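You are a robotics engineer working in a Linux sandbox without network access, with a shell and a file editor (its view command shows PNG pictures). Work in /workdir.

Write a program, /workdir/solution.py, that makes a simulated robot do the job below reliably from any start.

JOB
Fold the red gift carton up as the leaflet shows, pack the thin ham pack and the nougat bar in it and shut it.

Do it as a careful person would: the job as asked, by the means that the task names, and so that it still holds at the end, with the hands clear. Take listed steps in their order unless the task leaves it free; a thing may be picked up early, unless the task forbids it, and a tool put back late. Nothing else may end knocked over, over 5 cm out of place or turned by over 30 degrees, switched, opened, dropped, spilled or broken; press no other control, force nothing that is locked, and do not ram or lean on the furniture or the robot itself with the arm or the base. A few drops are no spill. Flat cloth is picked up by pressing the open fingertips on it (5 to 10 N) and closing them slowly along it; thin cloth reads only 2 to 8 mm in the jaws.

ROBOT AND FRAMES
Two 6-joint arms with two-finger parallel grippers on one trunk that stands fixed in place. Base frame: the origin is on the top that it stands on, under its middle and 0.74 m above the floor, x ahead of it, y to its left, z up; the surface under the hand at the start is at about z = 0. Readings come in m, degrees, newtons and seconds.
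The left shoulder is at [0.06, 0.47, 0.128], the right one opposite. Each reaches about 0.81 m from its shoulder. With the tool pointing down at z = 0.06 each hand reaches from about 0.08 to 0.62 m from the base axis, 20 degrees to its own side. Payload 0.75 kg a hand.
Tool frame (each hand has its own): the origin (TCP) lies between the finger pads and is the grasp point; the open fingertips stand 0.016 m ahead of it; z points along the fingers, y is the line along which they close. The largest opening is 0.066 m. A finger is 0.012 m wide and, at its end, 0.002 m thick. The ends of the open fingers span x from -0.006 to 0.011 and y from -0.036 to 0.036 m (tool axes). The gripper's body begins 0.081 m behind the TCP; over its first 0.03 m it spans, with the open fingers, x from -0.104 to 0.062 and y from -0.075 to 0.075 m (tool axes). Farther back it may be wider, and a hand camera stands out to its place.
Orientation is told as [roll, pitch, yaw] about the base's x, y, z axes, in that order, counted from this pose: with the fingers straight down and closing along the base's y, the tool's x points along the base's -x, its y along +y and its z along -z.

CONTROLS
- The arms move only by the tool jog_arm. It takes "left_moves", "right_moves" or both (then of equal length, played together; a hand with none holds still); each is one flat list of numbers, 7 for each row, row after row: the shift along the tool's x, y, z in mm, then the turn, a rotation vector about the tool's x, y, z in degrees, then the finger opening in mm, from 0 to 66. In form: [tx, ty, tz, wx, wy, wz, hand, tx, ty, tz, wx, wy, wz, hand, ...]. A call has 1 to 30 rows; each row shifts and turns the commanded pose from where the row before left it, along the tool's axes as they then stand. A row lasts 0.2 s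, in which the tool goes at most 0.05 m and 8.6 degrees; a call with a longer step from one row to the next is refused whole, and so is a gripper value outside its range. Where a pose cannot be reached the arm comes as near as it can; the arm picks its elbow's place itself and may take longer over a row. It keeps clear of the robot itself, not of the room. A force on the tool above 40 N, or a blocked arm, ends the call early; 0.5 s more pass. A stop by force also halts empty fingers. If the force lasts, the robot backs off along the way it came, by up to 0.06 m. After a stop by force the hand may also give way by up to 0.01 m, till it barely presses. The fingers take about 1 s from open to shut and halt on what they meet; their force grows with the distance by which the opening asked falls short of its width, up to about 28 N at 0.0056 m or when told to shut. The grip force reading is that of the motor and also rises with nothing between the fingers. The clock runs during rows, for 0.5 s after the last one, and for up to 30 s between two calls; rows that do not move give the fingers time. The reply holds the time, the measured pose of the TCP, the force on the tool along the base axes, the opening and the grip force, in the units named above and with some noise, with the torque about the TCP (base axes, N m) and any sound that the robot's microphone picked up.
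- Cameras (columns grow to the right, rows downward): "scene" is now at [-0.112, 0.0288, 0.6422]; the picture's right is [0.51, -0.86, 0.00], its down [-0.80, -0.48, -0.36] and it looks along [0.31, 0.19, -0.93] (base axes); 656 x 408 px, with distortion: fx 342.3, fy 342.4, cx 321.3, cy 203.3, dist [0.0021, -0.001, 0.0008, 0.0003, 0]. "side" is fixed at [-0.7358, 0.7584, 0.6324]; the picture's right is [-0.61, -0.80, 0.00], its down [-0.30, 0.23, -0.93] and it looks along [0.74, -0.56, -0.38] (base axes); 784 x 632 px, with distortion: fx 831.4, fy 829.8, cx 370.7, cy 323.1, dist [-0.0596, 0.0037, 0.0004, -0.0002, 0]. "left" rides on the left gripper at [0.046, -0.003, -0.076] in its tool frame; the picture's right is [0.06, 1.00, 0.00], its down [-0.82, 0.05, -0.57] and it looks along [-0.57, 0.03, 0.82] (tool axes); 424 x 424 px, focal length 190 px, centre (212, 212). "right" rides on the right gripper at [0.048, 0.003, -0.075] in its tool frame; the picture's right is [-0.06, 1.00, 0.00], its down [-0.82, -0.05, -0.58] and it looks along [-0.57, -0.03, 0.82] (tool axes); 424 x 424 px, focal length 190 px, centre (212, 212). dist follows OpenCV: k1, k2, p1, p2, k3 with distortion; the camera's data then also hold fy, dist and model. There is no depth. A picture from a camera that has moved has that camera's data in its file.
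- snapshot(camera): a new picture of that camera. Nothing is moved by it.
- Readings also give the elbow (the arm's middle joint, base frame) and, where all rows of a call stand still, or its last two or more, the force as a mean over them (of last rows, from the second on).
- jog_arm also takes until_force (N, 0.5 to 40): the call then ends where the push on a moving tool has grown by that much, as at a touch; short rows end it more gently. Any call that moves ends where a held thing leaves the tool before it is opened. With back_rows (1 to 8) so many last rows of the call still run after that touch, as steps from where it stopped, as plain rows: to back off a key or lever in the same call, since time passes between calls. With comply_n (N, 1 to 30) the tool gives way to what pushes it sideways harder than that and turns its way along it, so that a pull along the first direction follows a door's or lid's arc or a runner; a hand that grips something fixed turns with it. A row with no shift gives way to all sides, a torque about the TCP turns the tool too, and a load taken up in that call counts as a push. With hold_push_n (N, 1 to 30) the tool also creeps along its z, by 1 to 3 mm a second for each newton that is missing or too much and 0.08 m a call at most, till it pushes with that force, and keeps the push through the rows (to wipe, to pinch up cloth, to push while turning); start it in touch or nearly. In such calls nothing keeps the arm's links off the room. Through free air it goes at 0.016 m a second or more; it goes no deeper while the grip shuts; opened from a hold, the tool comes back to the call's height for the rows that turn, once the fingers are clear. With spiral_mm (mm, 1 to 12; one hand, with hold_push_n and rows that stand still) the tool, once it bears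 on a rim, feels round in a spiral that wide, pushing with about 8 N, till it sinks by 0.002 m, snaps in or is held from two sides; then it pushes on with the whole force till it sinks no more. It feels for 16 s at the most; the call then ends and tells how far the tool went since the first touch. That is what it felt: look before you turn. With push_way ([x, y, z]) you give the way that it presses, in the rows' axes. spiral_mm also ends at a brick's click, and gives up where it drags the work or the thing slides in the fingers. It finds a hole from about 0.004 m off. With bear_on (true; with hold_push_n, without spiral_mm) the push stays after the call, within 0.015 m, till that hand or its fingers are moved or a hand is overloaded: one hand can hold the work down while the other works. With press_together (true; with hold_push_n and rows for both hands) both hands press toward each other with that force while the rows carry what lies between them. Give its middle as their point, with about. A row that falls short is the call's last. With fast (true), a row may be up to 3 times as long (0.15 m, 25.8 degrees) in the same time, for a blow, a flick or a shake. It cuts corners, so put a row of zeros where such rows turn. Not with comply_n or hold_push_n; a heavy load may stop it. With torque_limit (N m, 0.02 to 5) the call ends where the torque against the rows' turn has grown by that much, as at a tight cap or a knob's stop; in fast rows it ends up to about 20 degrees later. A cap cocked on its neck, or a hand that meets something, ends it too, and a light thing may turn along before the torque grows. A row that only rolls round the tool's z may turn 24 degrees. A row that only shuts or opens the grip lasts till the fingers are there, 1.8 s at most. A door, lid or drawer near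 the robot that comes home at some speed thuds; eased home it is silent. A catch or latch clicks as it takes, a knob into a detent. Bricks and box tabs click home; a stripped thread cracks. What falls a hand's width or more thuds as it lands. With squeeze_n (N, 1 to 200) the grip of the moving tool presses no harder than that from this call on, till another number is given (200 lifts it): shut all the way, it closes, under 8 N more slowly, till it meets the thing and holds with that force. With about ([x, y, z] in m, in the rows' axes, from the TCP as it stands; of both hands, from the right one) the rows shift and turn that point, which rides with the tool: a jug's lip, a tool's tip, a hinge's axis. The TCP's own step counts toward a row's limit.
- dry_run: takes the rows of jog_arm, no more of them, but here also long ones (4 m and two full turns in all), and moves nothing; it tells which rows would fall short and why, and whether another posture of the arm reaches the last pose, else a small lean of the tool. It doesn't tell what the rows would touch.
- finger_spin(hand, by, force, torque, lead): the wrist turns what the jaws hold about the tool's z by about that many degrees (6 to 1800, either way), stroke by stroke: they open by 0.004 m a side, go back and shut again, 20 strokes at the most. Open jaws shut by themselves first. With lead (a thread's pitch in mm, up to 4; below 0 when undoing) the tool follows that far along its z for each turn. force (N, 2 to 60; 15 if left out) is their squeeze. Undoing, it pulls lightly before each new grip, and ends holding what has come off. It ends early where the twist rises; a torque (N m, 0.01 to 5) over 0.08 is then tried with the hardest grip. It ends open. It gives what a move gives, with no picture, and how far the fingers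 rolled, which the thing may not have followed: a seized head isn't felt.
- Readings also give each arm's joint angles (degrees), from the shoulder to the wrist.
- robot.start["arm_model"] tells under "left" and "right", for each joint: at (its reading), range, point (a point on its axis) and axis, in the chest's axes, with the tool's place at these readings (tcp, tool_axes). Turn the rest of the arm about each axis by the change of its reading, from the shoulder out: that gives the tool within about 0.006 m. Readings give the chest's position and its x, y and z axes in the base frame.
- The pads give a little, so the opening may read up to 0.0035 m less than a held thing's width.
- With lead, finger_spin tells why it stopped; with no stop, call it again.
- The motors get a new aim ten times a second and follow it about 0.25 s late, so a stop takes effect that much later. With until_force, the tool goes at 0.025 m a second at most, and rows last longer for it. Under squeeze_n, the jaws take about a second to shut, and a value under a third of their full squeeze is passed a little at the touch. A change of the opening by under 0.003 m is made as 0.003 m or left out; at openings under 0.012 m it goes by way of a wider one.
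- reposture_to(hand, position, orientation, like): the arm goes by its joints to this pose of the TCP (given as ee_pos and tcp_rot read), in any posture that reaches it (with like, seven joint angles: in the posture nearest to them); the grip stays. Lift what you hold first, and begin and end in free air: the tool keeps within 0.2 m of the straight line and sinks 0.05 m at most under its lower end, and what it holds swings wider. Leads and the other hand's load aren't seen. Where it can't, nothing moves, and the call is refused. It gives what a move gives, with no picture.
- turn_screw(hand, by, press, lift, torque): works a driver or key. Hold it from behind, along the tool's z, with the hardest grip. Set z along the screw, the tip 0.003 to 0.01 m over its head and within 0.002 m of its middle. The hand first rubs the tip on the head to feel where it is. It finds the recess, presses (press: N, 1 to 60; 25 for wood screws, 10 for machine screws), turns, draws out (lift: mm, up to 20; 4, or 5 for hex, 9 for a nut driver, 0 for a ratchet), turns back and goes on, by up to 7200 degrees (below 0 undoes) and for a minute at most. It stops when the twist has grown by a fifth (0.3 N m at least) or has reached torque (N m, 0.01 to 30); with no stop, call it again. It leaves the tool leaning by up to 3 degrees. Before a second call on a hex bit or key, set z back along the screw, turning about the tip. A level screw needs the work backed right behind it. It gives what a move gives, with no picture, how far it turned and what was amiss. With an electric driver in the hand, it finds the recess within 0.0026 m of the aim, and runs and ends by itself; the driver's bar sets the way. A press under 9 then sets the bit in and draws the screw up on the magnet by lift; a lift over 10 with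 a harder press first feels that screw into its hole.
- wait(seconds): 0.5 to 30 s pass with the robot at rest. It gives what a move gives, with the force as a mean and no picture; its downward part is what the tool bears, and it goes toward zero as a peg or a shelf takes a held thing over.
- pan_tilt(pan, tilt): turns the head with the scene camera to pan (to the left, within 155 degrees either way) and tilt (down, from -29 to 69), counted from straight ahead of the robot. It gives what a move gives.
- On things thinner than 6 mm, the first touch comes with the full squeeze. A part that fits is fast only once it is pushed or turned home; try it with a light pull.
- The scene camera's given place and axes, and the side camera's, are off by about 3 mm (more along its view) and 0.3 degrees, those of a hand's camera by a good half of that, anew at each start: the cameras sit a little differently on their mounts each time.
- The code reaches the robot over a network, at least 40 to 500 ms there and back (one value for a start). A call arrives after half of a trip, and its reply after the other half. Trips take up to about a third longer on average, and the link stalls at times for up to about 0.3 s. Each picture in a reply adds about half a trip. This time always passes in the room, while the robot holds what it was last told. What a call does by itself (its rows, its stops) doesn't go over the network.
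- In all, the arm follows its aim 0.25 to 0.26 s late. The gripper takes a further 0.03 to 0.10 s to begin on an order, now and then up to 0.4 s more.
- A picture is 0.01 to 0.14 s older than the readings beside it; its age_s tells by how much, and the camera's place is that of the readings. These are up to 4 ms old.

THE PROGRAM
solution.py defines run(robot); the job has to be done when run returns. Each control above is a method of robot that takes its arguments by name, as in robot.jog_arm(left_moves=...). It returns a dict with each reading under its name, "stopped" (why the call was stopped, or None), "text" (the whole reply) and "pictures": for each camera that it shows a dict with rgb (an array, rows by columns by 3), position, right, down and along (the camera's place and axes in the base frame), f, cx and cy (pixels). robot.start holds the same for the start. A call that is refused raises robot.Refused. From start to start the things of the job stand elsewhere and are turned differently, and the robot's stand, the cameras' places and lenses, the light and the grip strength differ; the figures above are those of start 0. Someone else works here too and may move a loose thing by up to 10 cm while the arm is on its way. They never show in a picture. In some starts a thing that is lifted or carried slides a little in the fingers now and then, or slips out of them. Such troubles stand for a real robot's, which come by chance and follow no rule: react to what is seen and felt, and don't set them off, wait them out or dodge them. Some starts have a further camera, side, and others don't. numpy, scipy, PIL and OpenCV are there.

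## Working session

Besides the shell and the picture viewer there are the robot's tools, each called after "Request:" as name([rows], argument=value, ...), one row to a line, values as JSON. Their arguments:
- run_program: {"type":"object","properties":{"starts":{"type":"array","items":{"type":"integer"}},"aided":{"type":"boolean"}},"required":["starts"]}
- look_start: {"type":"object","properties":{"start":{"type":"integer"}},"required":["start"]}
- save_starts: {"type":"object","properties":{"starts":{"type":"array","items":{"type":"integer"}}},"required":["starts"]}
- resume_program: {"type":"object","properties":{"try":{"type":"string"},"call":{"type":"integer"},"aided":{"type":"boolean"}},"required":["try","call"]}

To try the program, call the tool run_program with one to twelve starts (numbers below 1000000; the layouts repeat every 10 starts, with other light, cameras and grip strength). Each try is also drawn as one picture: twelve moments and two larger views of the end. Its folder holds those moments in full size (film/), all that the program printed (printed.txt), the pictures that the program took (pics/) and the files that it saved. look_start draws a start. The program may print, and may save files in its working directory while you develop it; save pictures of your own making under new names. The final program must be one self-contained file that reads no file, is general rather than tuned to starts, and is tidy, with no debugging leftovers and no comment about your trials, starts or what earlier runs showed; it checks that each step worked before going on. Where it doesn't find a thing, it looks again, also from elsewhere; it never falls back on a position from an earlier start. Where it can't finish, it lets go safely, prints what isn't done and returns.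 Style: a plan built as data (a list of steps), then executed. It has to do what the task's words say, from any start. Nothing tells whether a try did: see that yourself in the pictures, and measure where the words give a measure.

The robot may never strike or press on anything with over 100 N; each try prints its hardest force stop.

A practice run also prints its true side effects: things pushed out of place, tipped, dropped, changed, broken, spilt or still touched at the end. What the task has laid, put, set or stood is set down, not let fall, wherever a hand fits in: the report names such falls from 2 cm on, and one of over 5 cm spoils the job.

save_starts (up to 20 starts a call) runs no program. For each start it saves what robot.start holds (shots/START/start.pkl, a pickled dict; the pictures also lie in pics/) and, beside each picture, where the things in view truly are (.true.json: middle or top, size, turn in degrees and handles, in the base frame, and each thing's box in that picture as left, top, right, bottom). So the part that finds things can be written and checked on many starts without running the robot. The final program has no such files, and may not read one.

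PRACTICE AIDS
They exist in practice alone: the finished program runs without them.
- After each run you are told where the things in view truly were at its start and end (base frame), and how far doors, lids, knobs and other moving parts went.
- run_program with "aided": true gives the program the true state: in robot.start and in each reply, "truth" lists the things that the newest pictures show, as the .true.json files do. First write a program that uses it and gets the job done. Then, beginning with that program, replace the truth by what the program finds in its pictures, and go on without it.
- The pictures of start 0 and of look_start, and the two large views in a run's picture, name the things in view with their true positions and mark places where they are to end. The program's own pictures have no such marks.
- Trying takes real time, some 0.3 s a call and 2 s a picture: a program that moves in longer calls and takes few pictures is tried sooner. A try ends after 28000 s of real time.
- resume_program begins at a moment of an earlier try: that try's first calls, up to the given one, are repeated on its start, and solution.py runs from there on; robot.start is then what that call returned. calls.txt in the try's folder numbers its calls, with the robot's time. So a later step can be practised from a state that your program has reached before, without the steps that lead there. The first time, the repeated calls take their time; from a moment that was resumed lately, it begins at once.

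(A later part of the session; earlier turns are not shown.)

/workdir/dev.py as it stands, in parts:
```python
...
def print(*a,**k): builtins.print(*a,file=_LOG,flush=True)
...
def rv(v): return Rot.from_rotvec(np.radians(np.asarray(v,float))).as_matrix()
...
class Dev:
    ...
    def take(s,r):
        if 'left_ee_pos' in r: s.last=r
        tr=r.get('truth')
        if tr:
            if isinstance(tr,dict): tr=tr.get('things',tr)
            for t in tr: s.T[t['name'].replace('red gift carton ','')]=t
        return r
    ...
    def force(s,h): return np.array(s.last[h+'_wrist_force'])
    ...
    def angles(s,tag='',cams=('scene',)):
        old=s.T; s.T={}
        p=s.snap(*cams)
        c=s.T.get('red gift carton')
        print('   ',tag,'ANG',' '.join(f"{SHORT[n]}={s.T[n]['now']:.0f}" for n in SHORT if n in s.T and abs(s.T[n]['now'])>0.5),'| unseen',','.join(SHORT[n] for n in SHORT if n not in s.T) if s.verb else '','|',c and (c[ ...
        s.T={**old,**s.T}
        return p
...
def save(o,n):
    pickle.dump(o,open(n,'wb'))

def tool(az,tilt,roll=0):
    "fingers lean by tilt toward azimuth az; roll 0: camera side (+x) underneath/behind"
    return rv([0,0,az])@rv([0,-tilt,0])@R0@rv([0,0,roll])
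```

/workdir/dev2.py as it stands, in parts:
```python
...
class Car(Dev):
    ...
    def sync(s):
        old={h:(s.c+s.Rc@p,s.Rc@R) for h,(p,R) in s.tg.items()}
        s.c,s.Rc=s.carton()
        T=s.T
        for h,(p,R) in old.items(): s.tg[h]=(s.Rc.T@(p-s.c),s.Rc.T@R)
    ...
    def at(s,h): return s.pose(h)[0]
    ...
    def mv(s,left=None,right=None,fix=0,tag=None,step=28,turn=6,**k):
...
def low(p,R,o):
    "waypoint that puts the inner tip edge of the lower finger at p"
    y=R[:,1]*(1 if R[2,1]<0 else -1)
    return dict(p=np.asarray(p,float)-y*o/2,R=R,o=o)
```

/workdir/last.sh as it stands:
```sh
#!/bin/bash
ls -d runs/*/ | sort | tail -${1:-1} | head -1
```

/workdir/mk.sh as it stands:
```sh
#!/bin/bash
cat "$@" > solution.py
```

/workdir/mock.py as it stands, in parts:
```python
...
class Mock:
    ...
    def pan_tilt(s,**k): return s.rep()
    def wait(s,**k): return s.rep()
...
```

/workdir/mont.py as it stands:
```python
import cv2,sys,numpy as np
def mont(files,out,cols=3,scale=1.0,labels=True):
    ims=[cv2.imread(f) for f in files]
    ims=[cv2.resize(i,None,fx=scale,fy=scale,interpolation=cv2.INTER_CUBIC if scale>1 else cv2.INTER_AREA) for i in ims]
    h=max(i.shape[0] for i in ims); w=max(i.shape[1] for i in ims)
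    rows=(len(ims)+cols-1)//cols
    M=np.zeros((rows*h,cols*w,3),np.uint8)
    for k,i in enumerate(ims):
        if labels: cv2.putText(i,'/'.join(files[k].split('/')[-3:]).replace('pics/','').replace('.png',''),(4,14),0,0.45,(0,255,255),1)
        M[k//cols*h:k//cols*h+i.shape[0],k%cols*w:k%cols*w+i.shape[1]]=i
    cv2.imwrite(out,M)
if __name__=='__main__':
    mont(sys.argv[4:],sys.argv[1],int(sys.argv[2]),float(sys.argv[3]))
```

```bash
cd /workdir; R=$(./last.sh); cut -c1-110 $R/log.txt
```

```text
press t=10.2 | l tg[-40.   0.   7.] e[-1.2  0.6  2.9] F[ 2.9  1.6 14.3]
tilt 3 4 touch at 2.5345355037380815
in t=22.6 | r tg[176.   20.    2.1] e[3.3 1.5 1.6] F[ 4.7 -4.2  3.1] w39.5
push t=24.1 | r tg[176.   20.    2.1] e[-0.4  2.1  1.6] F[ 7.6 -3.2  0.4] w40.7
up t=25.5 | r tg[176.   20.    4.6] e[-0.6  2.1 -0.4] F[ 4.2  0.1 -1.8] w40.7
up t=26.7 | r tg[176.   20.    6.6] e[-0.3  2.  -0.8] F[ 4.8 -1.4 -2.4] w40.7
     ANG Ro=1 | unseen  | ([0.316, 0.006, 0.002], -80.0, 0)
up t=28.4 | r tg[176.   20.    9.6] e[-0.8  1.8 -2.2] F[ 5.3  1.  -2.5] w40.7
up t=29.9 | r tg[176.   20.   13.6] e[-0.9  1.8 -1.3] F[ 3.3  1.6 -2.7] w40.7
     ANG Ro=3 Rt=2 Ri=2 | unseen  | ([0.316, 0.006, 0.002], -80.0, 0)
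up t=33.2 | r tg[176.   20.   23.6] e[-2.3  1.7 -1.2] F[ 2.5 -0.7 -2.5] w40.7
     ANG Rt=1 Ri=1 | unseen  | ([0.316, 0.006, 0.002], -80.0, 0)
tilt 20 4 touch at 1.9289996493687935
in t=48.7 | r tg[177.2  20.    7.3] e[ 1.7 -0.7  1.7] F[ 2.1 -2.9  0.5] w39.9
push t=50.3 | r tg[177.2  20.    7.3] e[-1.9 -0.1  1.8] F[ 7.  -6.3  2.5] w40.7
up t=51.7 | r tg[177.2  20.    9.8] e[-1.5  0.3 -0.2] F[ 4.   0.4 -2.4] w40.7
up t=52.9 | r tg[177.2  20.   11.8] e[-1.9  0.2 -0. ] F[ 2.8  0.4 -2.4] w40.7
     ANG Ro=2 | unseen  | ([0.316, 0.006, 0.002], -80.0, 0)
up t=54.6 | r tg[177.2  20.   14.8] e[-1.8  0.1  0.1] F[ 3.6  0.1 -2.6] w40.7
up t=56.1 | r tg[177.2  20.   18.8] e[-2.   0.1 -0.3] F[ 2.9 -0.2 -2. ] w40.7
     ANG Ro=4 Rt=2 Ri=2 | unseen  | ([0.316, 0.007, 0.002], -80.0, 0)
up t=59.3 | r tg[177.2  20.   28.8] e[-3.1  0.2  0.4] F[ 2.2  0.4 -2.3] w40.3
     ANG Rt=1 Ri=1 | unseen  | ([0.316, 0.007, 0.002], -80.0, 0)
tilt 20 10 touch at 1.810724808935242
in t=74.5 | r tg[177.2  20.    7.2] e[5.4 0.1 1.6] F[ 5.7 -5.1  6. ] w40.3
push t=76.1 | r tg[177.2  20.    7.2] e[-2.  -0.9  2.1] F[10.  -2.8  0.7] w41.4
up t=77.4 | r tg[177.2  20.    9.7] e[-2.7 -0.1  0.9] F[ 9.7 -0.1 -2.3] w41.8
up t=78.6 | r tg[177.2  20.   11.7] e[-2.6  0.5 -0.4] F[10.5 -0.4 -1.3] w41.4
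     ANG Ro=1 Rt=1 | unseen  | ([0.316, 0.008, 0.002], -79.0, 0)
up t=80.3 | r tg[177.2  20.   14.7] e[-3.2  0.6  0.2] F[ 9.4 -0.  -1.8] w41.8
up t=81.9 | r tg[177.2  20.   18.7] e[-3.7  1.1  0.1] F[ 7.8 -0.3 -1.9] w41.0
     ANG Ro=3 Rt=3 Ri=3 | unseen  | ([0.316, 0.008, 0.002], -79.0, 0)
up t=85.2 | r tg[177.2  20.   28.7] e[-12.4   0.6   3.4] F[ 3.4  2.8 -2.4] w40.3
     ANG Ri=1 | unseen  | ([0.315, 0.008, 0.002], -80.0, 0)
tilt 62 4 touch at 10.537541711963076
in t=95.4 | r tg[186.6  20.   26.7] e[0.1 1.3 1.4] F[ 0.9  0.7 -2.1] w39.9
push t=97.0 | r tg[186.6  20.   26.7] e[-5.8 -1.8  3.2] F[ 0.7  0.4 -2.7] w39.9
up t=98.4 | r tg[186.6  20.   29.2] e[-5.8 -2.   2.2] F[ 0.3 -1.  -2.8] w39.9
up t=99.5 | r tg[186.6  20.   31.2] e[-6.  -1.5  2.3] F[ 1.2 -0.3 -2.6] w39.9
     ANG Ri=1 | unseen  | ([0.315, 0.008, 0.002], -80.0, 0)
up t=101.3 | r tg[186.6  20.   34.2] e[-5.9 -1.2  3.8] F[-0.4  0.8 -2.9] w39.9
up t=102.9 | r tg[186.6  20.   38.2] e[-6.1 -1.4  2.8] F[ 0.5 -0.9 -3.3] w39.9
     ANG Ri=1 | unseen  | ([0.315, 0.008, 0.002], -80.0, 0)
up t=106.1 | r tg[186.6  20.   48.2] e[-6.5 -1.4  5.1] F[ 0.5  0.  -2.4] w39.9
     ANG Ri=1 | unseen  | ([0.315, 0.008, 0.002], -80.0, 0)
tilt 62 10 touch at 6.812233416255513
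in t=117.9 | r tg[186.6  20.   23. ] e[0.2 3.9 2.9] F[-0.  -1.8  0.5] w39.9
push t=119.5 | r tg[186.6  20.   23. ] e[-16.   -3.1   5.9] F[-0.  -0.6 -0.8] w39.9
up t=120.8 | r tg[186.6  20.   25.5] e[-16.1  -4.    4. ] F[ 0.2 -0.4 -1.2] w39.9
up t=122.0 | r tg[186.6  20.   27.5] e[-16.3  -4.6   3.2] F[ 0.8  0.5 -2.1] w39.9
     ANG Ri=1 | unseen  | ([0.315, 0.008, 0.002], -80.0, 0)
up t=123.8 | r tg[186.6  20.   30.5] e[-16.1  -4.3   2.5] F[ 0.2  2.4 -1.8] w39.9
up t=125.3 | r tg[186.6  20.   34.5] e[-16.2  -4.9   3. ] F[ 0.4  0.6 -3. ] w39.9
     ANG  | unseen  | ([0.315, 0.008, 0.002], -80.0, 0)
up t=128.5 | r tg[186.6  20.   44.5] e[-16.3  -5.    3.3] F[-0.2  1.1 -2.7] w39.9
     ANG  | unseen  | ([0.315, 0.008, 0.002], -80.0, 0)
```

```bash
cd /workdir
cat >> dev2.py <<'E'
def touch(d,h,xy,R,o,z=9,fn=low):
    d.mv(**{h:[fn([*xy,z+8],R,o)]},fix=2)
    F0=None
    while True:
        d.mv(**{h:[fn([*xy,z],R,o)]})
        e=d.at(h)[2]-d.tg[h][0][2]; f=d.force(h)[2]
        if (e>2.5 and f>4) or z<-10: break
        z-=1.5
    print('touch',h,round(z+e,1),f); return z+e
E
cat > e4.py <<'E'
def run(robot):
    d=Car(robot); d.take(robot.pan_tilt(pan=0,tilt=58)); d.verb=False
    L=tool(0,35); R=rv([15,0,0])@tool(180,25); o=40
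    d.mv(left=[([-70,25,120],L,0)],right=[([60,-90,100],R,o)])
    d.mv(left=[([-70,25,20],)],fix=2)
    d.mv(left=[([-70,25,8],),dict(F=[0,0,-8],n=3)],tag='press')
    X=50
    z0=touch(d,'right',(X,-102),R,o)
    def P(a,r=53): a=np.radians(a); return low([X,-43.5-r*np.cos(a),z0+r*np.sin(a)],R,o)
    d.mv(right=[low([X,-96,z0-1.5],R,o)],step=2,tag='in')
    d.mv(right=[dict(F=[0,3,0],n=3)],tag='push')
    d.mv(right=[P(a) for a in range(3,31,3)],tag='30'); d.angles('',('right',))
    d.mv(right=[P(a) for a in range(33,46,3)],tag='45'); d.angles('',('right',))
    d.mv(right=[dict(F=[0,0,0]),dict(P(55,48))],step=4,tag='55'); d.angles('',('right',))
    for top in (60,90,110,130,150,170):
        d.mv(right=[P(a,46) for a in range(55,top+1,5)],tag=f'at {top}'); d.angles('held',('right',))
        d.mv(right=[P(a,46) for a in range(top,20,-10)]); d.angles('released',('right',))
        if top in (90,170): d.take(robot.wait(seconds=20)); d.angles('waited',('right','side'))
E
./mk.sh kin.py dev.py dev2.py e4.py; python3 mock.py
```

```text
mock ok 57 calls 66 s
```

Request:
run_program(starts=[0], aided=true)

```text
start 0: the program ran to its end; ended at 116 s after 53 calls; force stops 0; side effects: gift is still touched; picture: runs/012_start0/film.png
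truly, at the start (base frame, m): red gift carton middle [0.316, 0.006, 0.002], turned -80.0 degrees; thin ham pack middle [0.217, 0.285, 0.009], turned -9.0 degrees; red gift carton inside top [0.32, 0.006, 0.003], turned -80.0 degrees; nougat bar middle [0.104, -0.055, 0.008], turned 67.0 degrees; red gift carton right outer wall middle [0.336, -0.105, 0.002], turned to -0.0 degrees (shut 90.0, open 0.0); red gift carton right wall top middle [0.341, -0.135, 0.002], turned to -0.0 degrees (shut 90.0, open 0.0); red gift carton right inner wall middle [0.346, -0.163, 0.002], turned to -0.0 degrees (shut 90.0, open 0.0); red gift carton right back ear middle [0.401, -0.082, 0.002], turned to 0.0 degrees (shut 90.0, open 0.0); red gift carton right front ear middle [0.267, -0.106, 0.002], turned to -0.0 degrees (shut 90.0, open 0.0); red gift carton back wall middle [0.385, 0.018, 0.002], turned to -0.0 degrees (shut 90.0, open 0.0); red gift carton front wall middle [0.247, -0.007, 0.002], turned to 0.0 degrees (shut 90.0, open 0.0); gift box leaflet middle [0.626, 0.24, 0.133], turned -75.0 degrees; red gift carton right lid wing middle [0.469, -0.062, 0.002], turned to 0.0 degrees (shut 90.0, open 0.0); red gift carton lid middle [0.452, 0.03, 0.002], turned to -0.0 degrees (shut 90.0, open 0.0); red gift carton left inner wall middle [0.286, 0.174, 0.002], turned to -0.0 degrees (shut 90.0, open 0.0); red gift carton left lid wing middle [0.435, 0.122, 0.002], turned to 0.0 degrees (shut 90.0, open 0.0)
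truly, at the end (base frame, m): red gift carton middle [0.316, 0.007, 0.002], turned -79.0 degrees; thin ham pack middle [0.217, 0.285, 0.009], turned -9.0 degrees; red gift carton inside top [0.32, 0.007, 0.003], turned -79.0 degrees; nougat bar middle [0.104, -0.055, 0.008], turned 67.0 degrees; red gift carton left outer wall middle [0.295, 0.117, 0.002], turned to 0.1 degrees (shut 90.0, open 0.0); red gift carton left back ear middle [0.364, 0.119, 0.002], turned to 0.1 degrees (shut 90.0, open 0.0); red gift carton right front ear middle [0.269, -0.106, 0.002], turned to -0.0 degrees (shut 90.0, open 0.0); red gift carton front wall middle [0.248, -0.007, 0.002], turned to 1.2 degrees (shut 90.0, open 0.0); red gift carton left wall top middle [0.289, 0.146, 0.002], turned to -0.0 degrees (shut 90.0, open 0.0); red gift carton back wall middle [0.385, 0.02, 0.002], turned to 0.0 degrees (shut 90.0, open 0.0); red gift carton left front ear middle [0.23, 0.092, 0.002], turned to 0.0 degrees (shut 90.0, open 0.0); red gift carton left inner wall middle [0.283, 0.175, 0.002], turned to -0.0 degrees (shut 90.0, open 0.0); red gift carton right outer wall middle [0.338, -0.104, 0.002], turned to -0.0 degrees (shut 90.0, open 0.0); red gift carton left lid wing middle [0.434, 0.125, 0.002], turned to 0.0 degrees (shut 90.0, open 0.0); red gift carton right wall top middle [0.344, -0.133, 0.002], turned to -0.0 degrees (shut 90.0, open 0.0); red gift carton lid middle [0.452, 0.033, 0.002], turned to -0.0 degrees (shut 90.0, open 0.0)
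truly, parts that move: red gift carton right outer wall turns from 90 (shut) to 0 (open) degrees: -0 at the start, -0 to -0 on the way, -0 at the end; red gift carton right wall top turns from 90 (shut) to 0 (open) degrees: -0 at the start, -0 to -0 on the way, -0 at the end; red gift carton right inner wall turns from 90 (shut) to 0 (open) degrees: -0 at the start, -0 to -0 on the way, -0 at the end; red gift carton right back ear turns from 90 (shut) to 0 (open) degrees: 0 at the start, 0 to 0 on the way, -0 at the end; red gift carton right front ear turns from 90 (shut) to 0 (open) degrees: -0 at the start, -0 to -0 on the way, -0 at the end; red gift carton back wall turns from 90 (shut) to 0 (open) degrees: -0 at the start, -0 to -0 on the way, 0 at the end; red gift carton front wall turns from 90 (shut) to 0 (open) degrees: 0 at the start, 0 to 1.3 on the way, 1.2 at the end; red gift carton right lid wing turns from 90 (shut) to 0 (open) degrees: 0 at the start, 0 to 0 on the way, 0 at the end
```

```bash
cd /workdir; R=$(./last.sh); cut -c1-150 $R/log.txt; python3 mont.py v/a.png 6 0.7 $(ls $R/pics/*right.png | tail -n +2)
```

```text
press t=11.1 | l tg[-70.  25.   8.] e[-1.1 -1.6  0.5] F[ 4.4  2.3 13.4]
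touch right 4.5 10.1
in t=21.8 | r tg[ 50.  -76.7   8.2] e[-1.7 -3.   1.5] F[ 4.2 -3.1  3.9] w40.3
push t=23.2 | r tg[ 50.  -76.7   8.2] e[-1.3  1.8  1.7] F[ 3.7 -5.4  0.9] w40.3
30 t=25.9 | r tg[ 50.  -70.1  36.2] e[1.3 5.  1.7] F[-0.9  0.7 -3. ] w39.9
     ANG F=1 | unseen  | ([0.317, 0.006, 0.002], -79.0, 0)
45 t=28.1 | r tg[ 50.  -61.7  47.1] e[0.5 4.7 0.6] F[ 0.  -1.  -1.9] w39.9
     ANG F=1 | unseen  | ([0.317, 0.006, 0.002], -79.0, 0)
55 t=30.2 | r tg[ 50.  -51.7  49. ] e[-0.2 -1.1  0.5] F[ 2.6 -2.9  1.1] w39.9
     ANG F=1 | unseen  | ([0.317, 0.006, 0.002], -79.0, 0)
at 60 t=31.7 | r tg[ 50.  -47.2  49.5] e[-0.2 -0.7  1. ] F[ 2.4 -3.7  0.3] w39.9
    held ANG F=1 | unseen  | ([0.317, 0.006, 0.002], -79.0, 0)
    released ANG F=1 | unseen  | ([0.317, 0.006, 0.002], -79.0, 0)
at 90 t=36.5 | r tg[ 50.  -24.2  55.7] e[-0.4 -0.5  1.2] F[ 2.8 -3.2  0.5] w39.9
    held ANG F=1 | unseen  | ([0.317, 0.006, 0.002], -79.0, 0)
    released ANG F=1 | unseen  | ([0.317, 0.006, 0.002], -79.0, 0)
    waited ANG F=1 | unseen  | ([0.317, 0.006, 0.002], -79.0, 0)
at 110 t=64.2 | r tg[50.  -8.4 52.9] e[-1.3 -0.5  0.1] F[ 2.9 -2.6  0.5] w39.9
    held ANG F=1 | unseen  | ([0.317, 0.006, 0.002], -79.0, 0)
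    released ANG F=1 | unseen  | ([0.317, 0.006, 0.002], -79.0, 0)
at 130 t=71.6 | r tg[50.   5.4 44.9] e[ 0.3 -2.1  0.8] F[ 2.8 -2.8  0.5] w39.9
    held ANG F=1 | unseen  | ([0.316, 0.006, 0.002], -79.0, 0)
    released ANG F=1 | unseen  | ([0.316, 0.006, 0.002], -79.0, 0)
at 150 t=80.1 | r tg[50.  15.7 32.7] e[-0.8 -0.9  1.4] F[ 2.  -3.7  0.8] w39.9
    held ANG F=1 | unseen  | ([0.316, 0.006, 0.002], -79.0, 0)
    released ANG F=1 | unseen  | ([0.316, 0.006, 0.002], -79.0, 0)
at 170 t=89.8 | r tg[50.  21.1 17.6] e[-2.5 -0.3  1.1] F[ 2.  -2.8  1.9] w39.9
    held ANG F=1 | unseen  | ([0.316, 0.007, 0.002], -79.0, 0)
    released ANG F=1 | unseen  | ([0.316, 0.007, 0.002], -79.0, 0)
    waited ANG F=1 | unseen  | ([0.316, 0.007, 0.002], -79.0, 0)
```

```bash
cd /workdir
cat > e4.py <<'E'
def run(robot):
    d=Car(robot); d.take(robot.pan_tilt(pan=0,tilt=58)); d.verb=False
    L=tool(0,45); o=30; X=25
    def RR(lean,pitch=0): return rv([lean,0,0])@tool(180,pitch)
    d.mv(left=[([X-60,40,120],L,0)],right=[([80,-110,100],RR(15),o)])
    d.mv(left=[([X,40,20],)],fix=2)
    d.mv(left=[([X,40,8],),dict(F=[0,0,-10],n=3)],tag='press')
    for lean,pitch,push,st in ((15,0,8,1),(15,0,8,3),(15,0,4,3),(28,0,8,3),(28,0,4,3),(8,0,8,3),(15,25,8,3)):
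        R=RR(lean,pitch); print('==',lean,pitch,push,st)
        z0=touch(d,'right',(X,-103),R,o,z=6)
        def P(a,r=53): a=np.radians(a); return low([X,-43.5-r*np.cos(a),z0+r*np.sin(a)],R,o)
        d.mv(right=[low([X,-96,z0-2],R,o)],step=2)
        d.mv(right=[dict(F=[0,push,-1],n=3)],tag='push')
        d.mv(right=[dict(P(a),F=[0,push,0]) for a in range(st,13,st)],tag='12'); d.angles('',('right',))
        d.mv(right=[dict(F=[0,0,0]),low([X,-110,15],R,o)]); d.angles('rel',('right',)); d.sync()
E
./mk.sh kin.py dev.py dev2.py e4.py; python3 mock.py
```

```text
mock ok 127 calls 122 s
```

Request:
run_program(starts=[0], aided=true)

```text
start 0: the program ran to its end; ended at 110 s after 98 calls; force stops 0; side effects: gift is still touched; picture: runs/013_start0/film.png
truly, at the start (base frame, m): red gift carton middle [0.316, 0.006, 0.002], turned -80.0 degrees; thin ham pack middle [0.217, 0.285, 0.009], turned -9.0 degrees; red gift carton inside top [0.32, 0.006, 0.003], turned -80.0 degrees; nougat bar middle [0.104, -0.055, 0.008], turned 67.0 degrees; red gift carton right outer wall middle [0.336, -0.105, 0.002], turned to -0.0 degrees (shut 90.0, open 0.0); red gift carton right wall top middle [0.341, -0.135, 0.002], turned to -0.0 degrees (shut 90.0, open 0.0); red gift carton right inner wall middle [0.346, -0.163, 0.002], turned to -0.0 degrees (shut 90.0, open 0.0); red gift carton right back ear middle [0.401, -0.082, 0.002], turned to 0.0 degrees (shut 90.0, open 0.0); red gift carton right front ear middle [0.267, -0.106, 0.002], turned to -0.0 degrees (shut 90.0, open 0.0); red gift carton back wall middle [0.385, 0.018, 0.002], turned to -0.0 degrees (shut 90.0, open 0.0); red gift carton front wall middle [0.247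, -0.007, 0.002], turned to 0.0 degrees (shut 90.0, open 0.0); gift box leaflet middle [0.626, 0.24, 0.133], turned -75.0 degrees; red gift carton right lid wing middle [0.469, -0.062, 0.002], turned to 0.0 degrees (shut 90.0, open 0.0); red gift carton lid middle [0.452, 0.03, 0.002], turned to -0.0 degrees (shut 90.0, open 0.0); red gift carton left inner wall middle [0.286, 0.174, 0.002], turned to -0.0 degrees (shut 90.0, open 0.0); red gift carton left lid wing middle [0.435, 0.122, 0.002], turned to 0.0 degrees (shut 90.0, open 0.0)
truly, at the end (base frame, m): red gift carton middle [0.323, 0.007, 0.002], turned -79.0 degrees; thin ham pack middle [0.217, 0.285, 0.009], turned -9.0 degrees; red gift carton inside top [0.327, 0.007, 0.003], turned -79.0 degrees; nougat bar middle [0.104, -0.055, 0.008], turned 67.0 degrees; red gift carton back wall middle [0.392, 0.02, 0.002], turned to 0.5 degrees (shut 90.0, open 0.0); red gift carton front wall middle [0.254, -0.007, 0.002], turned to 0.5 degrees (shut 90.0, open 0.0); red gift carton right front ear middle [0.275, -0.105, 0.002], turned to -0.0 degrees (shut 90.0, open 0.0); red gift carton right back ear middle [0.409, -0.08, 0.002], turned to 0.1 degrees (shut 90.0, open 0.0); red gift carton right outer wall middle [0.344, -0.104, 0.002], turned to 0.3 degrees (shut 90.0, open 0.0); red gift carton lid middle [0.459, 0.033, 0.002], turned to 0.3 degrees (shut 90.0, open 0.0); red gift carton left back ear middle [0.371, 0.119, 0.002], turned to 0.0 degrees (shut 90.0, open 0.0); red gift carton right wall top middle [0.35, -0.133, 0.002], turned to -0.0 degrees (shut 90.0, open 0.0); red gift carton right lid wing middle [0.476, -0.059, 0.002], turned to -0.0 degrees (shut 90.0, open 0.0); red gift carton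 left outer wall middle [0.301, 0.117, 0.002], turned to 0.2 degrees (shut 90.0, open 0.0); red gift carton left front ear middle [0.237, 0.093, 0.002], turned to -0.0 degrees (shut 90.0, open 0.0); red gift carton left lid wing middle [0.441, 0.124, 0.002], turned to -0.0 degrees (shut 90.0, open 0.0)
truly, parts that move: red gift carton right outer wall turns from 90 (shut) to 0 (open) degrees: -0 at the start, -0 to 0.4 on the way, 0.3 at the end; red gift carton right wall top turns from 90 (shut) to 0 (open) degrees: -0 at the start, -0 to -0 on the way, -0 at the end; red gift carton right inner wall turns from 90 (shut) to 0 (open) degrees: -0 at the start, -0 to -0 on the way, -0 at the end; red gift carton right back ear turns from 90 (shut) to 0 (open) degrees: 0 at the start, 0 to 0.1 on the way, 0.1 at the end; red gift carton right front ear turns from 90 (shut) to 0 (open) degrees: -0 at the start, -0 to -0 on the way, -0 at the end; red gift carton back wall turns from 90 (shut) to 0 (open) degrees: -0 at the start, -0 to 3.2 on the way, 0.5 at the end; red gift carton front wall turns from 90 (shut) to 0 (open) degrees: 0 at the start, 0 to 3.9 on the way, 0.5 at the end; red gift carton right lid wing turns from 90 (shut) to 0 (open) degrees: 0 at the start, 0 to 0 on the way, -0 at the end
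```

```bash
cd /workdir; R=$(./last.sh); cut -c1-150 $R/log.txt
```

```text
press t=10.5 | l tg[25. 40.  8.] e[-0.7 -3.1  0.4] F[ 2.6  1.3 14.5]
== 15 0 8 1
touch right 3.2 10.0
push t=21.7 | r tg[ 25.  -81.5   5. ] e[3.5 5.2 2.3] F[ 5.6 -9.3  3.2] w31.2
12 t=25.0 | r tg[ 25.  -80.9  18.1] e[3.9 6.3 0.3] F[ 1.9 -5.9 -2. ] w31.2
     ANG F=4 B=3 | unseen  | ([0.318, 0.006, 0.004], -79.0, 3)
    rel ANG F=1 | unseen  | ([0.318, 0.006, 0.002], -79.0, 0)
== 15 0 8 3
touch right 3.0 8.1
push t=37.6 | r tg[ 25.  -81.5   4.9] e[-1.3  4.3  2.3] F[ 5.1 -9.1  1.7] w31.2
12 t=39.2 | r tg[ 25.  -80.9  17.9] e[-1.2  4.7 -2.2] F[ 0.3 -7.1 -3.8] w31.2
     ANG F=4 B=3 | unseen  | ([0.319, 0.006, 0.003], -80.0, 3)
    rel ANG F=1 | unseen  | ([0.319, 0.006, 0.002], -80.0, 0)
== 15 0 4 3
touch right 3.3 7.7
push t=50.9 | r tg[ 25.  -81.5   5.1] e[-0.5  3.8  2.2] F[ 2.6 -4.2 -0.1] w30.4
12 t=52.4 | r tg[ 25.  -80.9  18.2] e[ 3.4  9.7 -0.3] F[ 0.4 -0.4 -3. ] w30.0
     ANG F=1 | unseen  | ([0.319, 0.006, 0.002], -80.0, 0)
    rel ANG F=1 | unseen  | ([0.319, 0.006, 0.002], -80.0, 0)
== 28 0 8 3
touch right 4.2 5.5
push t=65.5 | r tg[ 25.  -82.8   9.2] e[-0.3  4.8  4. ] F[ 2.3 -7.4  1.3] w31.2
12 t=67.0 | r tg[ 25.  -82.1  22.2] e[ 4.5 16.7  5.7] F[-1.5  0.1 -2.7] w30.0
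     ANG  | unseen  | ([0.319, 0.006, 0.002], -80.0, 0)
    rel ANG  | unseen  | ([0.319, 0.006, 0.002], -80.0, 0)
== 28 0 4 3
touch right 4.2 7.1
push t=77.9 | r tg[ 25.  -82.8   9.2] e[-1.7  4.5  2.1] F[ 3.3 -2.   0.9] w30.0
12 t=79.4 | r tg[ 25.  -82.1  22.2] e[ 0.7  6.9 -0.1] F[-0.3 -0.5 -2.8] w30.0
     ANG  | unseen  | ([0.319, 0.006, 0.002], -80.0, 0)
    rel ANG  | unseen  | ([0.319, 0.006, 0.002], -80.0, 0)
== 8 0 8 3
touch right 2.4 14.4
push t=92.7 | r tg[ 25.  -81.1   2.5] e[-2.7  4.5  2.5] F[ 5.4 -9.4  4. ] w31.2
12 t=94.3 | r tg[ 25.  -80.5  15.5] e[-2.4  4.6 -4.5] F[-0.4 -7.2 -3.9] w31.2
     ANG F=4 B=1 | unseen  | ([0.32, 0.006, 0.003], -79.0, 1)
    rel ANG F=1 | unseen  | ([0.32, 0.006, 0.002], -79.0, 0)
== 15 25 8 3
touch right 4.3 5.6
push t=105.9 | r tg[ 25.  -81.5   6.1] e[-2.2  3.1  3.7] F[ 2.8 -8.3 -0.1] w31.2
12 t=107.4 | r tg[ 25.  -80.9  19.2] e[ 1.6 18.7  7.6] F[ 0.2 -0.9 -2.8] w30.0
     ANG  | unseen  | ([0.323, 0.007, 0.002], -79.0, 0)
    rel ANG  | unseen  | ([0.323, 0.007, 0.002], -79.0, 0)
```

```bash
cd /workdir
cat > e4.py <<'E'
def run(robot):
    d=Car(robot); d.take(robot.pan_tilt(pan=0,tilt=58)); d.verb=False
    L=tool(0,50); o=24; X=25
    def RR(lean,pitch=0): return rv([lean,0,0])@tool(180,pitch)
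    d.mv(left=[([X-60,15,120],L,0)],right=[([80,-110,100],RR(15),o)])
    d.mv(left=[([X,15,20],)],fix=2)
    d.mv(left=[([X,15,9],),dict(F=[0,0,-12],n=3)],tag='press')
    R=RR(10); push=8
    z0=touch(d,'right',(X,-103),R,o,z=6)
    def P(a,r=53,f=0):
        R=RR(10+max(0,min(a,60))*.3)
        a=np.radians(a); return dict(low([X,-43.5-r*np.cos(a),z0+r*np.sin(a)],R,o),F=[0,f*np.cos(a),-f*np.sin(a)])
    d.mv(right=[low([X,-96,z0-2],R,o)],step=2)
    d.mv(right=[dict(F=[0,push,-1],n=3)],tag='push')
    for a0 in (0,15,30):
        d.mv(right=[P(a,53,push) for a in range(a0+3,a0+16,3)],tag=str(a0+15)); d.angles('',('right',))
    d.mv(right=[dict(P(52,50),n=4)],step=4,tag='52'); d.angles('',('right',))
    for top in (60,90,110,130,150):
        d.mv(right=[P(a,46) for a in range(55,top+1,5)],tag=f'at {top}'); d.angles('held',('right',))
        d.mv(right=[P(a,46) for a in range(top,20,-10)]); d.angles('released',('right',))
        if top in (90,150): d.take(robot.wait(seconds=20)); d.angles('waited',('right','side'))
E
./mk.sh kin.py dev.py dev2.py e4.py; python3 mock.py
```

```text
mock ok 52 calls 56 s
```

Request:
run_program(starts=[0], aided=true)

```text
start 0: the program ran to its end; ended at 107 s after 50 calls; force stops 0; side effects: gift is still touched; picture: runs/014_start0/film.png
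truly, at the start (base frame, m): red gift carton middle [0.316, 0.006, 0.002], turned -80.0 degrees; thin ham pack middle [0.217, 0.285, 0.009], turned -9.0 degrees; red gift carton inside top [0.32, 0.006, 0.003], turned -80.0 degrees; nougat bar middle [0.104, -0.055, 0.008], turned 67.0 degrees; red gift carton right outer wall middle [0.336, -0.105, 0.002], turned to -0.0 degrees (shut 90.0, open 0.0); red gift carton right wall top middle [0.341, -0.135, 0.002], turned to -0.0 degrees (shut 90.0, open 0.0); red gift carton right inner wall middle [0.346, -0.163, 0.002], turned to -0.0 degrees (shut 90.0, open 0.0); red gift carton right back ear middle [0.401, -0.082, 0.002], turned to 0.0 degrees (shut 90.0, open 0.0); red gift carton right front ear middle [0.267, -0.106, 0.002], turned to -0.0 degrees (shut 90.0, open 0.0); red gift carton back wall middle [0.385, 0.018, 0.002], turned to -0.0 degrees (shut 90.0, open 0.0); red gift carton front wall middle [0.247, -0.007, 0.002], turned to 0.0 degrees (shut 90.0, open 0.0); gift box leaflet middle [0.626, 0.24, 0.133], turned -75.0 degrees; red gift carton right lid wing middle [0.469, -0.062, 0.002], turned to 0.0 degrees (shut 90.0, open 0.0); red gift carton lid middle [0.452, 0.03, 0.002], turned to -0.0 degrees (shut 90.0, open 0.0); red gift carton left inner wall middle [0.286, 0.174, 0.002], turned to -0.0 degrees (shut 90.0, open 0.0); red gift carton left lid wing middle [0.435, 0.122, 0.002], turned to 0.0 degrees (shut 90.0, open 0.0)
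truly, at the end (base frame, m): red gift carton middle [0.316, 0.006, 0.002], turned -80.0 degrees; thin ham pack middle [0.217, 0.285, 0.009], turned -9.0 degrees; red gift carton inside top [0.32, 0.006, 0.003], turned -80.0 degrees; nougat bar middle [0.104, -0.055, 0.008], turned 67.0 degrees; red gift carton front wall middle [0.248, -0.007, 0.002], turned to 0.9 degrees (shut 90.0, open 0.0); red gift carton back wall middle [0.385, 0.018, 0.002], turned to 0.0 degrees (shut 90.0, open 0.0); red gift carton right front ear middle [0.267, -0.106, 0.002], turned to 0.0 degrees (shut 90.0, open 0.0); red gift carton right back ear middle [0.401, -0.082, 0.002], turned to 0.0 degrees (shut 90.0, open 0.0); red gift carton right outer wall middle [0.336, -0.105, 0.002], turned to 0.0 degrees (shut 90.0, open 0.0); red gift carton lid middle [0.453, 0.03, 0.002], turned to -0.0 degrees (shut 90.0, open 0.0); red gift carton left back ear middle [0.366, 0.117, 0.002], turned to 0.0 degrees (shut 90.0, open 0.0); red gift carton left front ear middle [0.231, 0.093, 0.002], turned to -0.0 degrees (shut 90.0, open 0.0); red gift carton left outer wall middle [0.296, 0.116, 0.002], turned to 0.0 degrees (shut 90.0, open 0.0); red gift carton right lid wing middle [0.469, -0.062, 0.002], turned to 0.0 degrees (shut 90.0, open 0.0); red gift carton right inner wall middle [0.347, -0.163, 0.002], turned to -0.0 degrees (shut 90.0, open 0.0); red gift carton left wall top middle [0.291, 0.146, 0.002], turned to -0.0 degrees (shut 90.0, open 0.0)
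truly, parts that move: red gift carton right outer wall turns from 90 (shut) to 0 (open) degrees: -0 at the start, -0 to -0 on the way, 0 at the end; red gift carton right wall top turns from 90 (shut) to 0 (open) degrees: -0 at the start, -0 to -0 on the way, -0 at the end; red gift carton right inner wall turns from 90 (shut) to 0 (open) degrees: -0 at the start, -0 to -0 on the way, -0 at the end; red gift carton right back ear turns from 90 (shut) to 0 (open) degrees: 0 at the start, 0 to 0 on the way, 0 at the end; red gift carton right front ear turns from 90 (shut) to 0 (open) degrees: -0 at the start, -0 to -0 on the way, 0 at the end; red gift carton back wall turns from 90 (shut) to 0 (open) degrees: -0 at the start, -0 to -0 on the way, 0 at the end; red gift carton front wall turns from 90 (shut) to 0 (open) degrees: 0 at the start, 0 to 1 on the way, 0.9 at the end; red gift carton right lid wing turns from 90 (shut) to 0 (open) degrees: 0 at the start, 0 to 0 on the way, 0 at the end
```

```bash
cd /workdir; R=$(./last.sh); cut -c1-250 $R/log.txt; python3 mont.py v/a.png 6 0.7 $(ls $R/pics/*right.png | tail -n +2|head -12)
```

```text
press t=11.0 | l tg[25. 15.  9.] e[-5.  -2.5 -3. ] F[ 0.1 -0.9 15.6]
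touch right 2.9 5.6
push t=22.3 | r tg[ 25.  -84.2   3. ] e[-1.1  4.4  2.1] F[ 3.  -9.4 -0.5] w25.1
15 t=24.1 | r tg[ 25.  -83.1  19.6] e[ 5.5 13.5 -1.5] F[-4.   2.4 -1.1] w23.9
     ANG F=1 | unseen  | ([0.316, 0.006, 0.002], -80.0, 0)
30 t=26.2 | r tg[ 25.  -78.1  33.3] e[ 8.1 12.3 -4.3] F[-3.2  2.8 -1.6] w23.9
     ANG F=1 | unseen  | ([0.316, 0.006, 0.002], -80.0, 0)
45 t=28.3 | r tg[ 25.  -70.   45.2] e[ 8.5  7.5 -8.4] F[-5.   2.  -0.6] w23.9
     ANG F=1 | unseen  | ([0.316, 0.006, 0.002], -80.0, 0)
52 t=30.3 | r tg[ 25.  -63.5  47.5] e[ 2.9 -3.  -5.3] F[-1.3  1.7 -0.7] w23.9
     ANG F=1 | unseen  | ([0.316, 0.006, 0.002], -80.0, 0)
at 60 t=31.9 | r tg[ 25.  -55.9  48.4] e[ 0.5 -1.9 -1.7] F[-1.5  2.3  0.5] w23.9
    held ANG F=1 | unseen  | ([0.316, 0.006, 0.002], -80.0, 0)
    released ANG F=1 | unseen  | ([0.316, 0.006, 0.002], -80.0, 0)
at 90 t=36.8 | r tg[ 25.  -32.9  54.6] e[-0.7 -0.7  1. ] F[ 3.5 -2.2  0.6] w23.9
    held ANG F=1 | unseen  | ([0.316, 0.006, 0.002], -80.0, 0)
    released ANG F=1 | unseen  | ([0.316, 0.006, 0.002], -80.0, 0)
    waited ANG F=1 | unseen  | ([0.316, 0.006, 0.002], -80.0, 0)
at 110 t=65.0 | r tg[ 25.  -17.2  51.8] e[-1.8 -1.9  2. ] F[ 4.  -2.7  0.6] w23.9
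    held ANG F=1 | unseen  | ([0.316, 0.006, 0.002], -80.0, 0)
    released ANG F=1 | unseen  | ([0.316, 0.006, 0.002], -80.0, 0)
at 130 t=72.5 | r tg[25.  -3.3 43.8] e[ 0.8 -3.3  1.4] F[ 4.6 -3.4 -0.2] w23.9
    held ANG F=1 | unseen  | ([0.316, 0.006, 0.002], -80.0, 0)
    released ANG F=1 | unseen  | ([0.316, 0.006, 0.002], -80.0, 0)
at 150 t=81.2 | r tg[25.   6.9 31.6] e[-2.   0.8 10.1] F[ 6.2 -5.3  6.5] w23.9
    held ANG F=1 | unseen  | ([0.316, 0.006, 0.002], -80.0, 0)
    released ANG F=1 | unseen  | ([0.316, 0.006, 0.002], -80.0, 0)
    waited ANG F=1 | unseen  | ([0.316, 0.006, 0.002], -80.0, 0)
```

```bash
cd /workdir; cat > e4.py <<'E'
def run(robot):
    d=Car(robot); d.take(robot.pan_tilt(pan=0,tilt=58)); d.verb=False
    L=tool(0,50); o=24; X=25
    def RR(lean,pitch=0): return rv([lean,0,0])@tool(180,pitch)
    d.mv(left=[([X-60,15,120],L,0)],right=[([80,-110,100],RR(15),o)])
    d.mv(left=[([X,15,20],)],fix=2)
    d.mv(left=[([X,15,7],),dict(F=[0,0,-10],n=3)],tag='press')
    R=RR(10)
    z0=touch(d,'right',(X,-115),R,o,z=6); n0=len(d.log)
    for F in ([0,0,-6],[0,0,-14],[6,0,-14],[-6,0,-14],[0,0,-14],[0,6,-14],[0,-6,-14],[0,0,-20],[0,0,-6]):
        d.mv(right=[dict(low([X,-115,z0],R,o),F=F,n=3),dict(n=2)],tag=str(F))
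    save(d.log[n0:],'data.pkl')
    def P(a,r=53,f=0,lean=10):
        R=RR(lean+max(0,min(a,60))*.3)
        a=np.radians(a); return dict(low([X,-43.5-r*np.cos(a),z0+r*np.sin(a)],R,o),F=[0,f*np.cos(a),-f*np.sin(a)])
    for push in (8,12,15):
        d.mv(right=[dict(F=[0,0,0]),low([X,-104,15],R,o)])
        d.mv(right=[low([X,-103,z0],R,o),dict(F=[0,0,-3],n=2)])
        d.mv(right=[low([X,-94,z0],R,o)],step=2,tag='in')
        d.mv(right=[dict(F=[0,push,-5],n=3)],tag='push')
        d.mv(right=[dict(F=[0,push,0],n=5)],tag='unload')
        for a in (2,4,7,11,15):
            d.mv(right=[dict(P(a,51,push),n=3)],tag=str(a)); d.angles('',('right',))
            if a>5 and d.T['front wall']['now']<2: break
        if d.T['front wall']['now']>8: break
    else: return
    for a0 in (15,30):
        d.mv(right=[P(a,51,push) for a in range(a0+3,a0+16,3)],tag=str(a0+15)); d.angles('',('right',))
    d.mv(right=[dict(P(52,50),n=4)],step=4,tag='52'); d.angles('',('right',))
    if d.T['front wall']['now']<20: return
    for top in (60,90,110,130):
        d.mv(right=[P(a,46) for a in range(55,top+1,5)],tag=f'at {top}'); d.angles('held',('right',))
        d.mv(right=[P(a,46) for a in range(top,20,-10)]); d.angles('released',('right',))
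        if top in (90,130): d.take(robot.wait(seconds=20)); d.angles('waited',('right','side'))
E
./mk.sh kin.py dev.py dev2.py e4.py; python3 mock.py
```

```text
mock ok 58 calls 67 s
```

Request:
run_program(starts=[0], aided=true)

```text
start 0: the program ran to its end; ended at 74 s after 56 calls; force stops 0; side effects: gift is still touched; picture: runs/015_start0/film.png
truly, at the start (base frame, m): red gift carton middle [0.316, 0.006, 0.002], turned -80.0 degrees; thin ham pack middle [0.217, 0.285, 0.009], turned -9.0 degrees; red gift carton inside top [0.32, 0.006, 0.003], turned -80.0 degrees; nougat bar middle [0.104, -0.055, 0.008], turned 67.0 degrees; red gift carton right outer wall middle [0.336, -0.105, 0.002], turned to -0.0 degrees (shut 90.0, open 0.0); red gift carton right wall top middle [0.341, -0.135, 0.002], turned to -0.0 degrees (shut 90.0, open 0.0); red gift carton right inner wall middle [0.346, -0.163, 0.002], turned to -0.0 degrees (shut 90.0, open 0.0); red gift carton right back ear middle [0.401, -0.082, 0.002], turned to 0.0 degrees (shut 90.0, open 0.0); red gift carton right front ear middle [0.267, -0.106, 0.002], turned to -0.0 degrees (shut 90.0, open 0.0); red gift carton back wall middle [0.385, 0.018, 0.002], turned to -0.0 degrees (shut 90.0, open 0.0); red gift carton front wall middle [0.247, -0.007, 0.002], turned to 0.0 degrees (shut 90.0, open 0.0); gift box leaflet middle [0.626, 0.24, 0.133], turned -75.0 degrees; red gift carton right lid wing middle [0.469, -0.062, 0.002], turned to 0.0 degrees (shut 90.0, open 0.0); red gift carton lid middle [0.452, 0.03, 0.002], turned to -0.0 degrees (shut 90.0, open 0.0); red gift carton left inner wall middle [0.286, 0.174, 0.002], turned to -0.0 degrees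 (shut 90.0, open 0.0); red gift carton left lid wing middle [0.435, 0.122, 0.002], turned to 0.0 degrees (shut 90.0, open 0.0)
truly, at the end (base frame, m): red gift carton middle [0.334, 0.01, 0.002], turned -79.0 degrees; thin ham pack middle [0.217, 0.285, 0.009], turned -9.0 degrees; red gift carton inside top [0.338, 0.01, 0.003], turned -79.0 degrees; nougat bar middle [0.104, -0.055, 0.008], turned 67.0 degrees; red gift carton front wall middle [0.266, -0.004, 0.002], turned to 0.0 degrees (shut 90.0, open 0.0); red gift carton right front ear middle [0.286, -0.103, 0.002], turned to 0.0 degrees (shut 90.0, open 0.0); red gift carton back wall middle [0.403, 0.023, 0.002], turned to 0.1 degrees (shut 90.0, open 0.0); red gift carton right outer wall middle [0.356, -0.101, 0.002], turned to 0.9 degrees (shut 90.0, open 0.0); red gift carton right back ear middle [0.42, -0.076, 0.002], turned to 0.3 degrees (shut 90.0, open 0.0); red gift carton right wall top middle [0.361, -0.13, 0.002], turned to -0.0 degrees (shut 90.0, open 0.0); red gift carton left outer wall middle [0.312, 0.12, 0.002], turned to 0.0 degrees (shut 90.0, open 0.0); red gift carton left front ear middle [0.248, 0.095, 0.002], turned to 0.0 degrees (shut 90.0, open 0.0); red gift carton left back ear middle [0.382, 0.122, 0.002], turned to 0.0 degrees (shut 90.0, open 0.0); red gift carton lid middle [0.47, 0.036, 0.002], turned to -0.1 degrees (shut 90.0, open 0.0); red gift carton right inner wall middle [0.367, -0.159, 0.003], turned to -0.0 degrees (shut 90.0, open 0.0); red gift carton right lid wing middle [0.487, -0.056, 0.002], turned to 0.0 degrees (shut 90.0, open 0.0)
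truly, parts that move: red gift carton right outer wall turns from 90 (shut) to 0 (open) degrees: -0 at the start, -0 to 0.9 on the way, 0.9 at the end; red gift carton right wall top turns from 90 (shut) to 0 (open) degrees: -0 at the start, -0 to -0 on the way, -0 at the end; red gift carton right inner wall turns from 90 (shut) to 0 (open) degrees: -0 at the start, -0 to -0 on the way, -0 at the end; red gift carton right back ear turns from 90 (shut) to 0 (open) degrees: 0 at the start, 0 to 0.3 on the way, 0.3 at the end; red gift carton right front ear turns from 90 (shut) to 0 (open) degrees: -0 at the start, -0 to -0 on the way, 0 at the end; red gift carton back wall turns from 90 (shut) to 0 (open) degrees: -0 at the start, -0 to 0.2 on the way, 0.1 at the end; red gift carton front wall turns from 90 (shut) to 0 (open) degrees: 0 at the start, 0 to 1.6 on the way, 0 at the end; red gift carton right lid wing turns from 90 (shut) to 0 (open) degrees: 0 at the start, 0 to 0 on the way, 0 at the end
```

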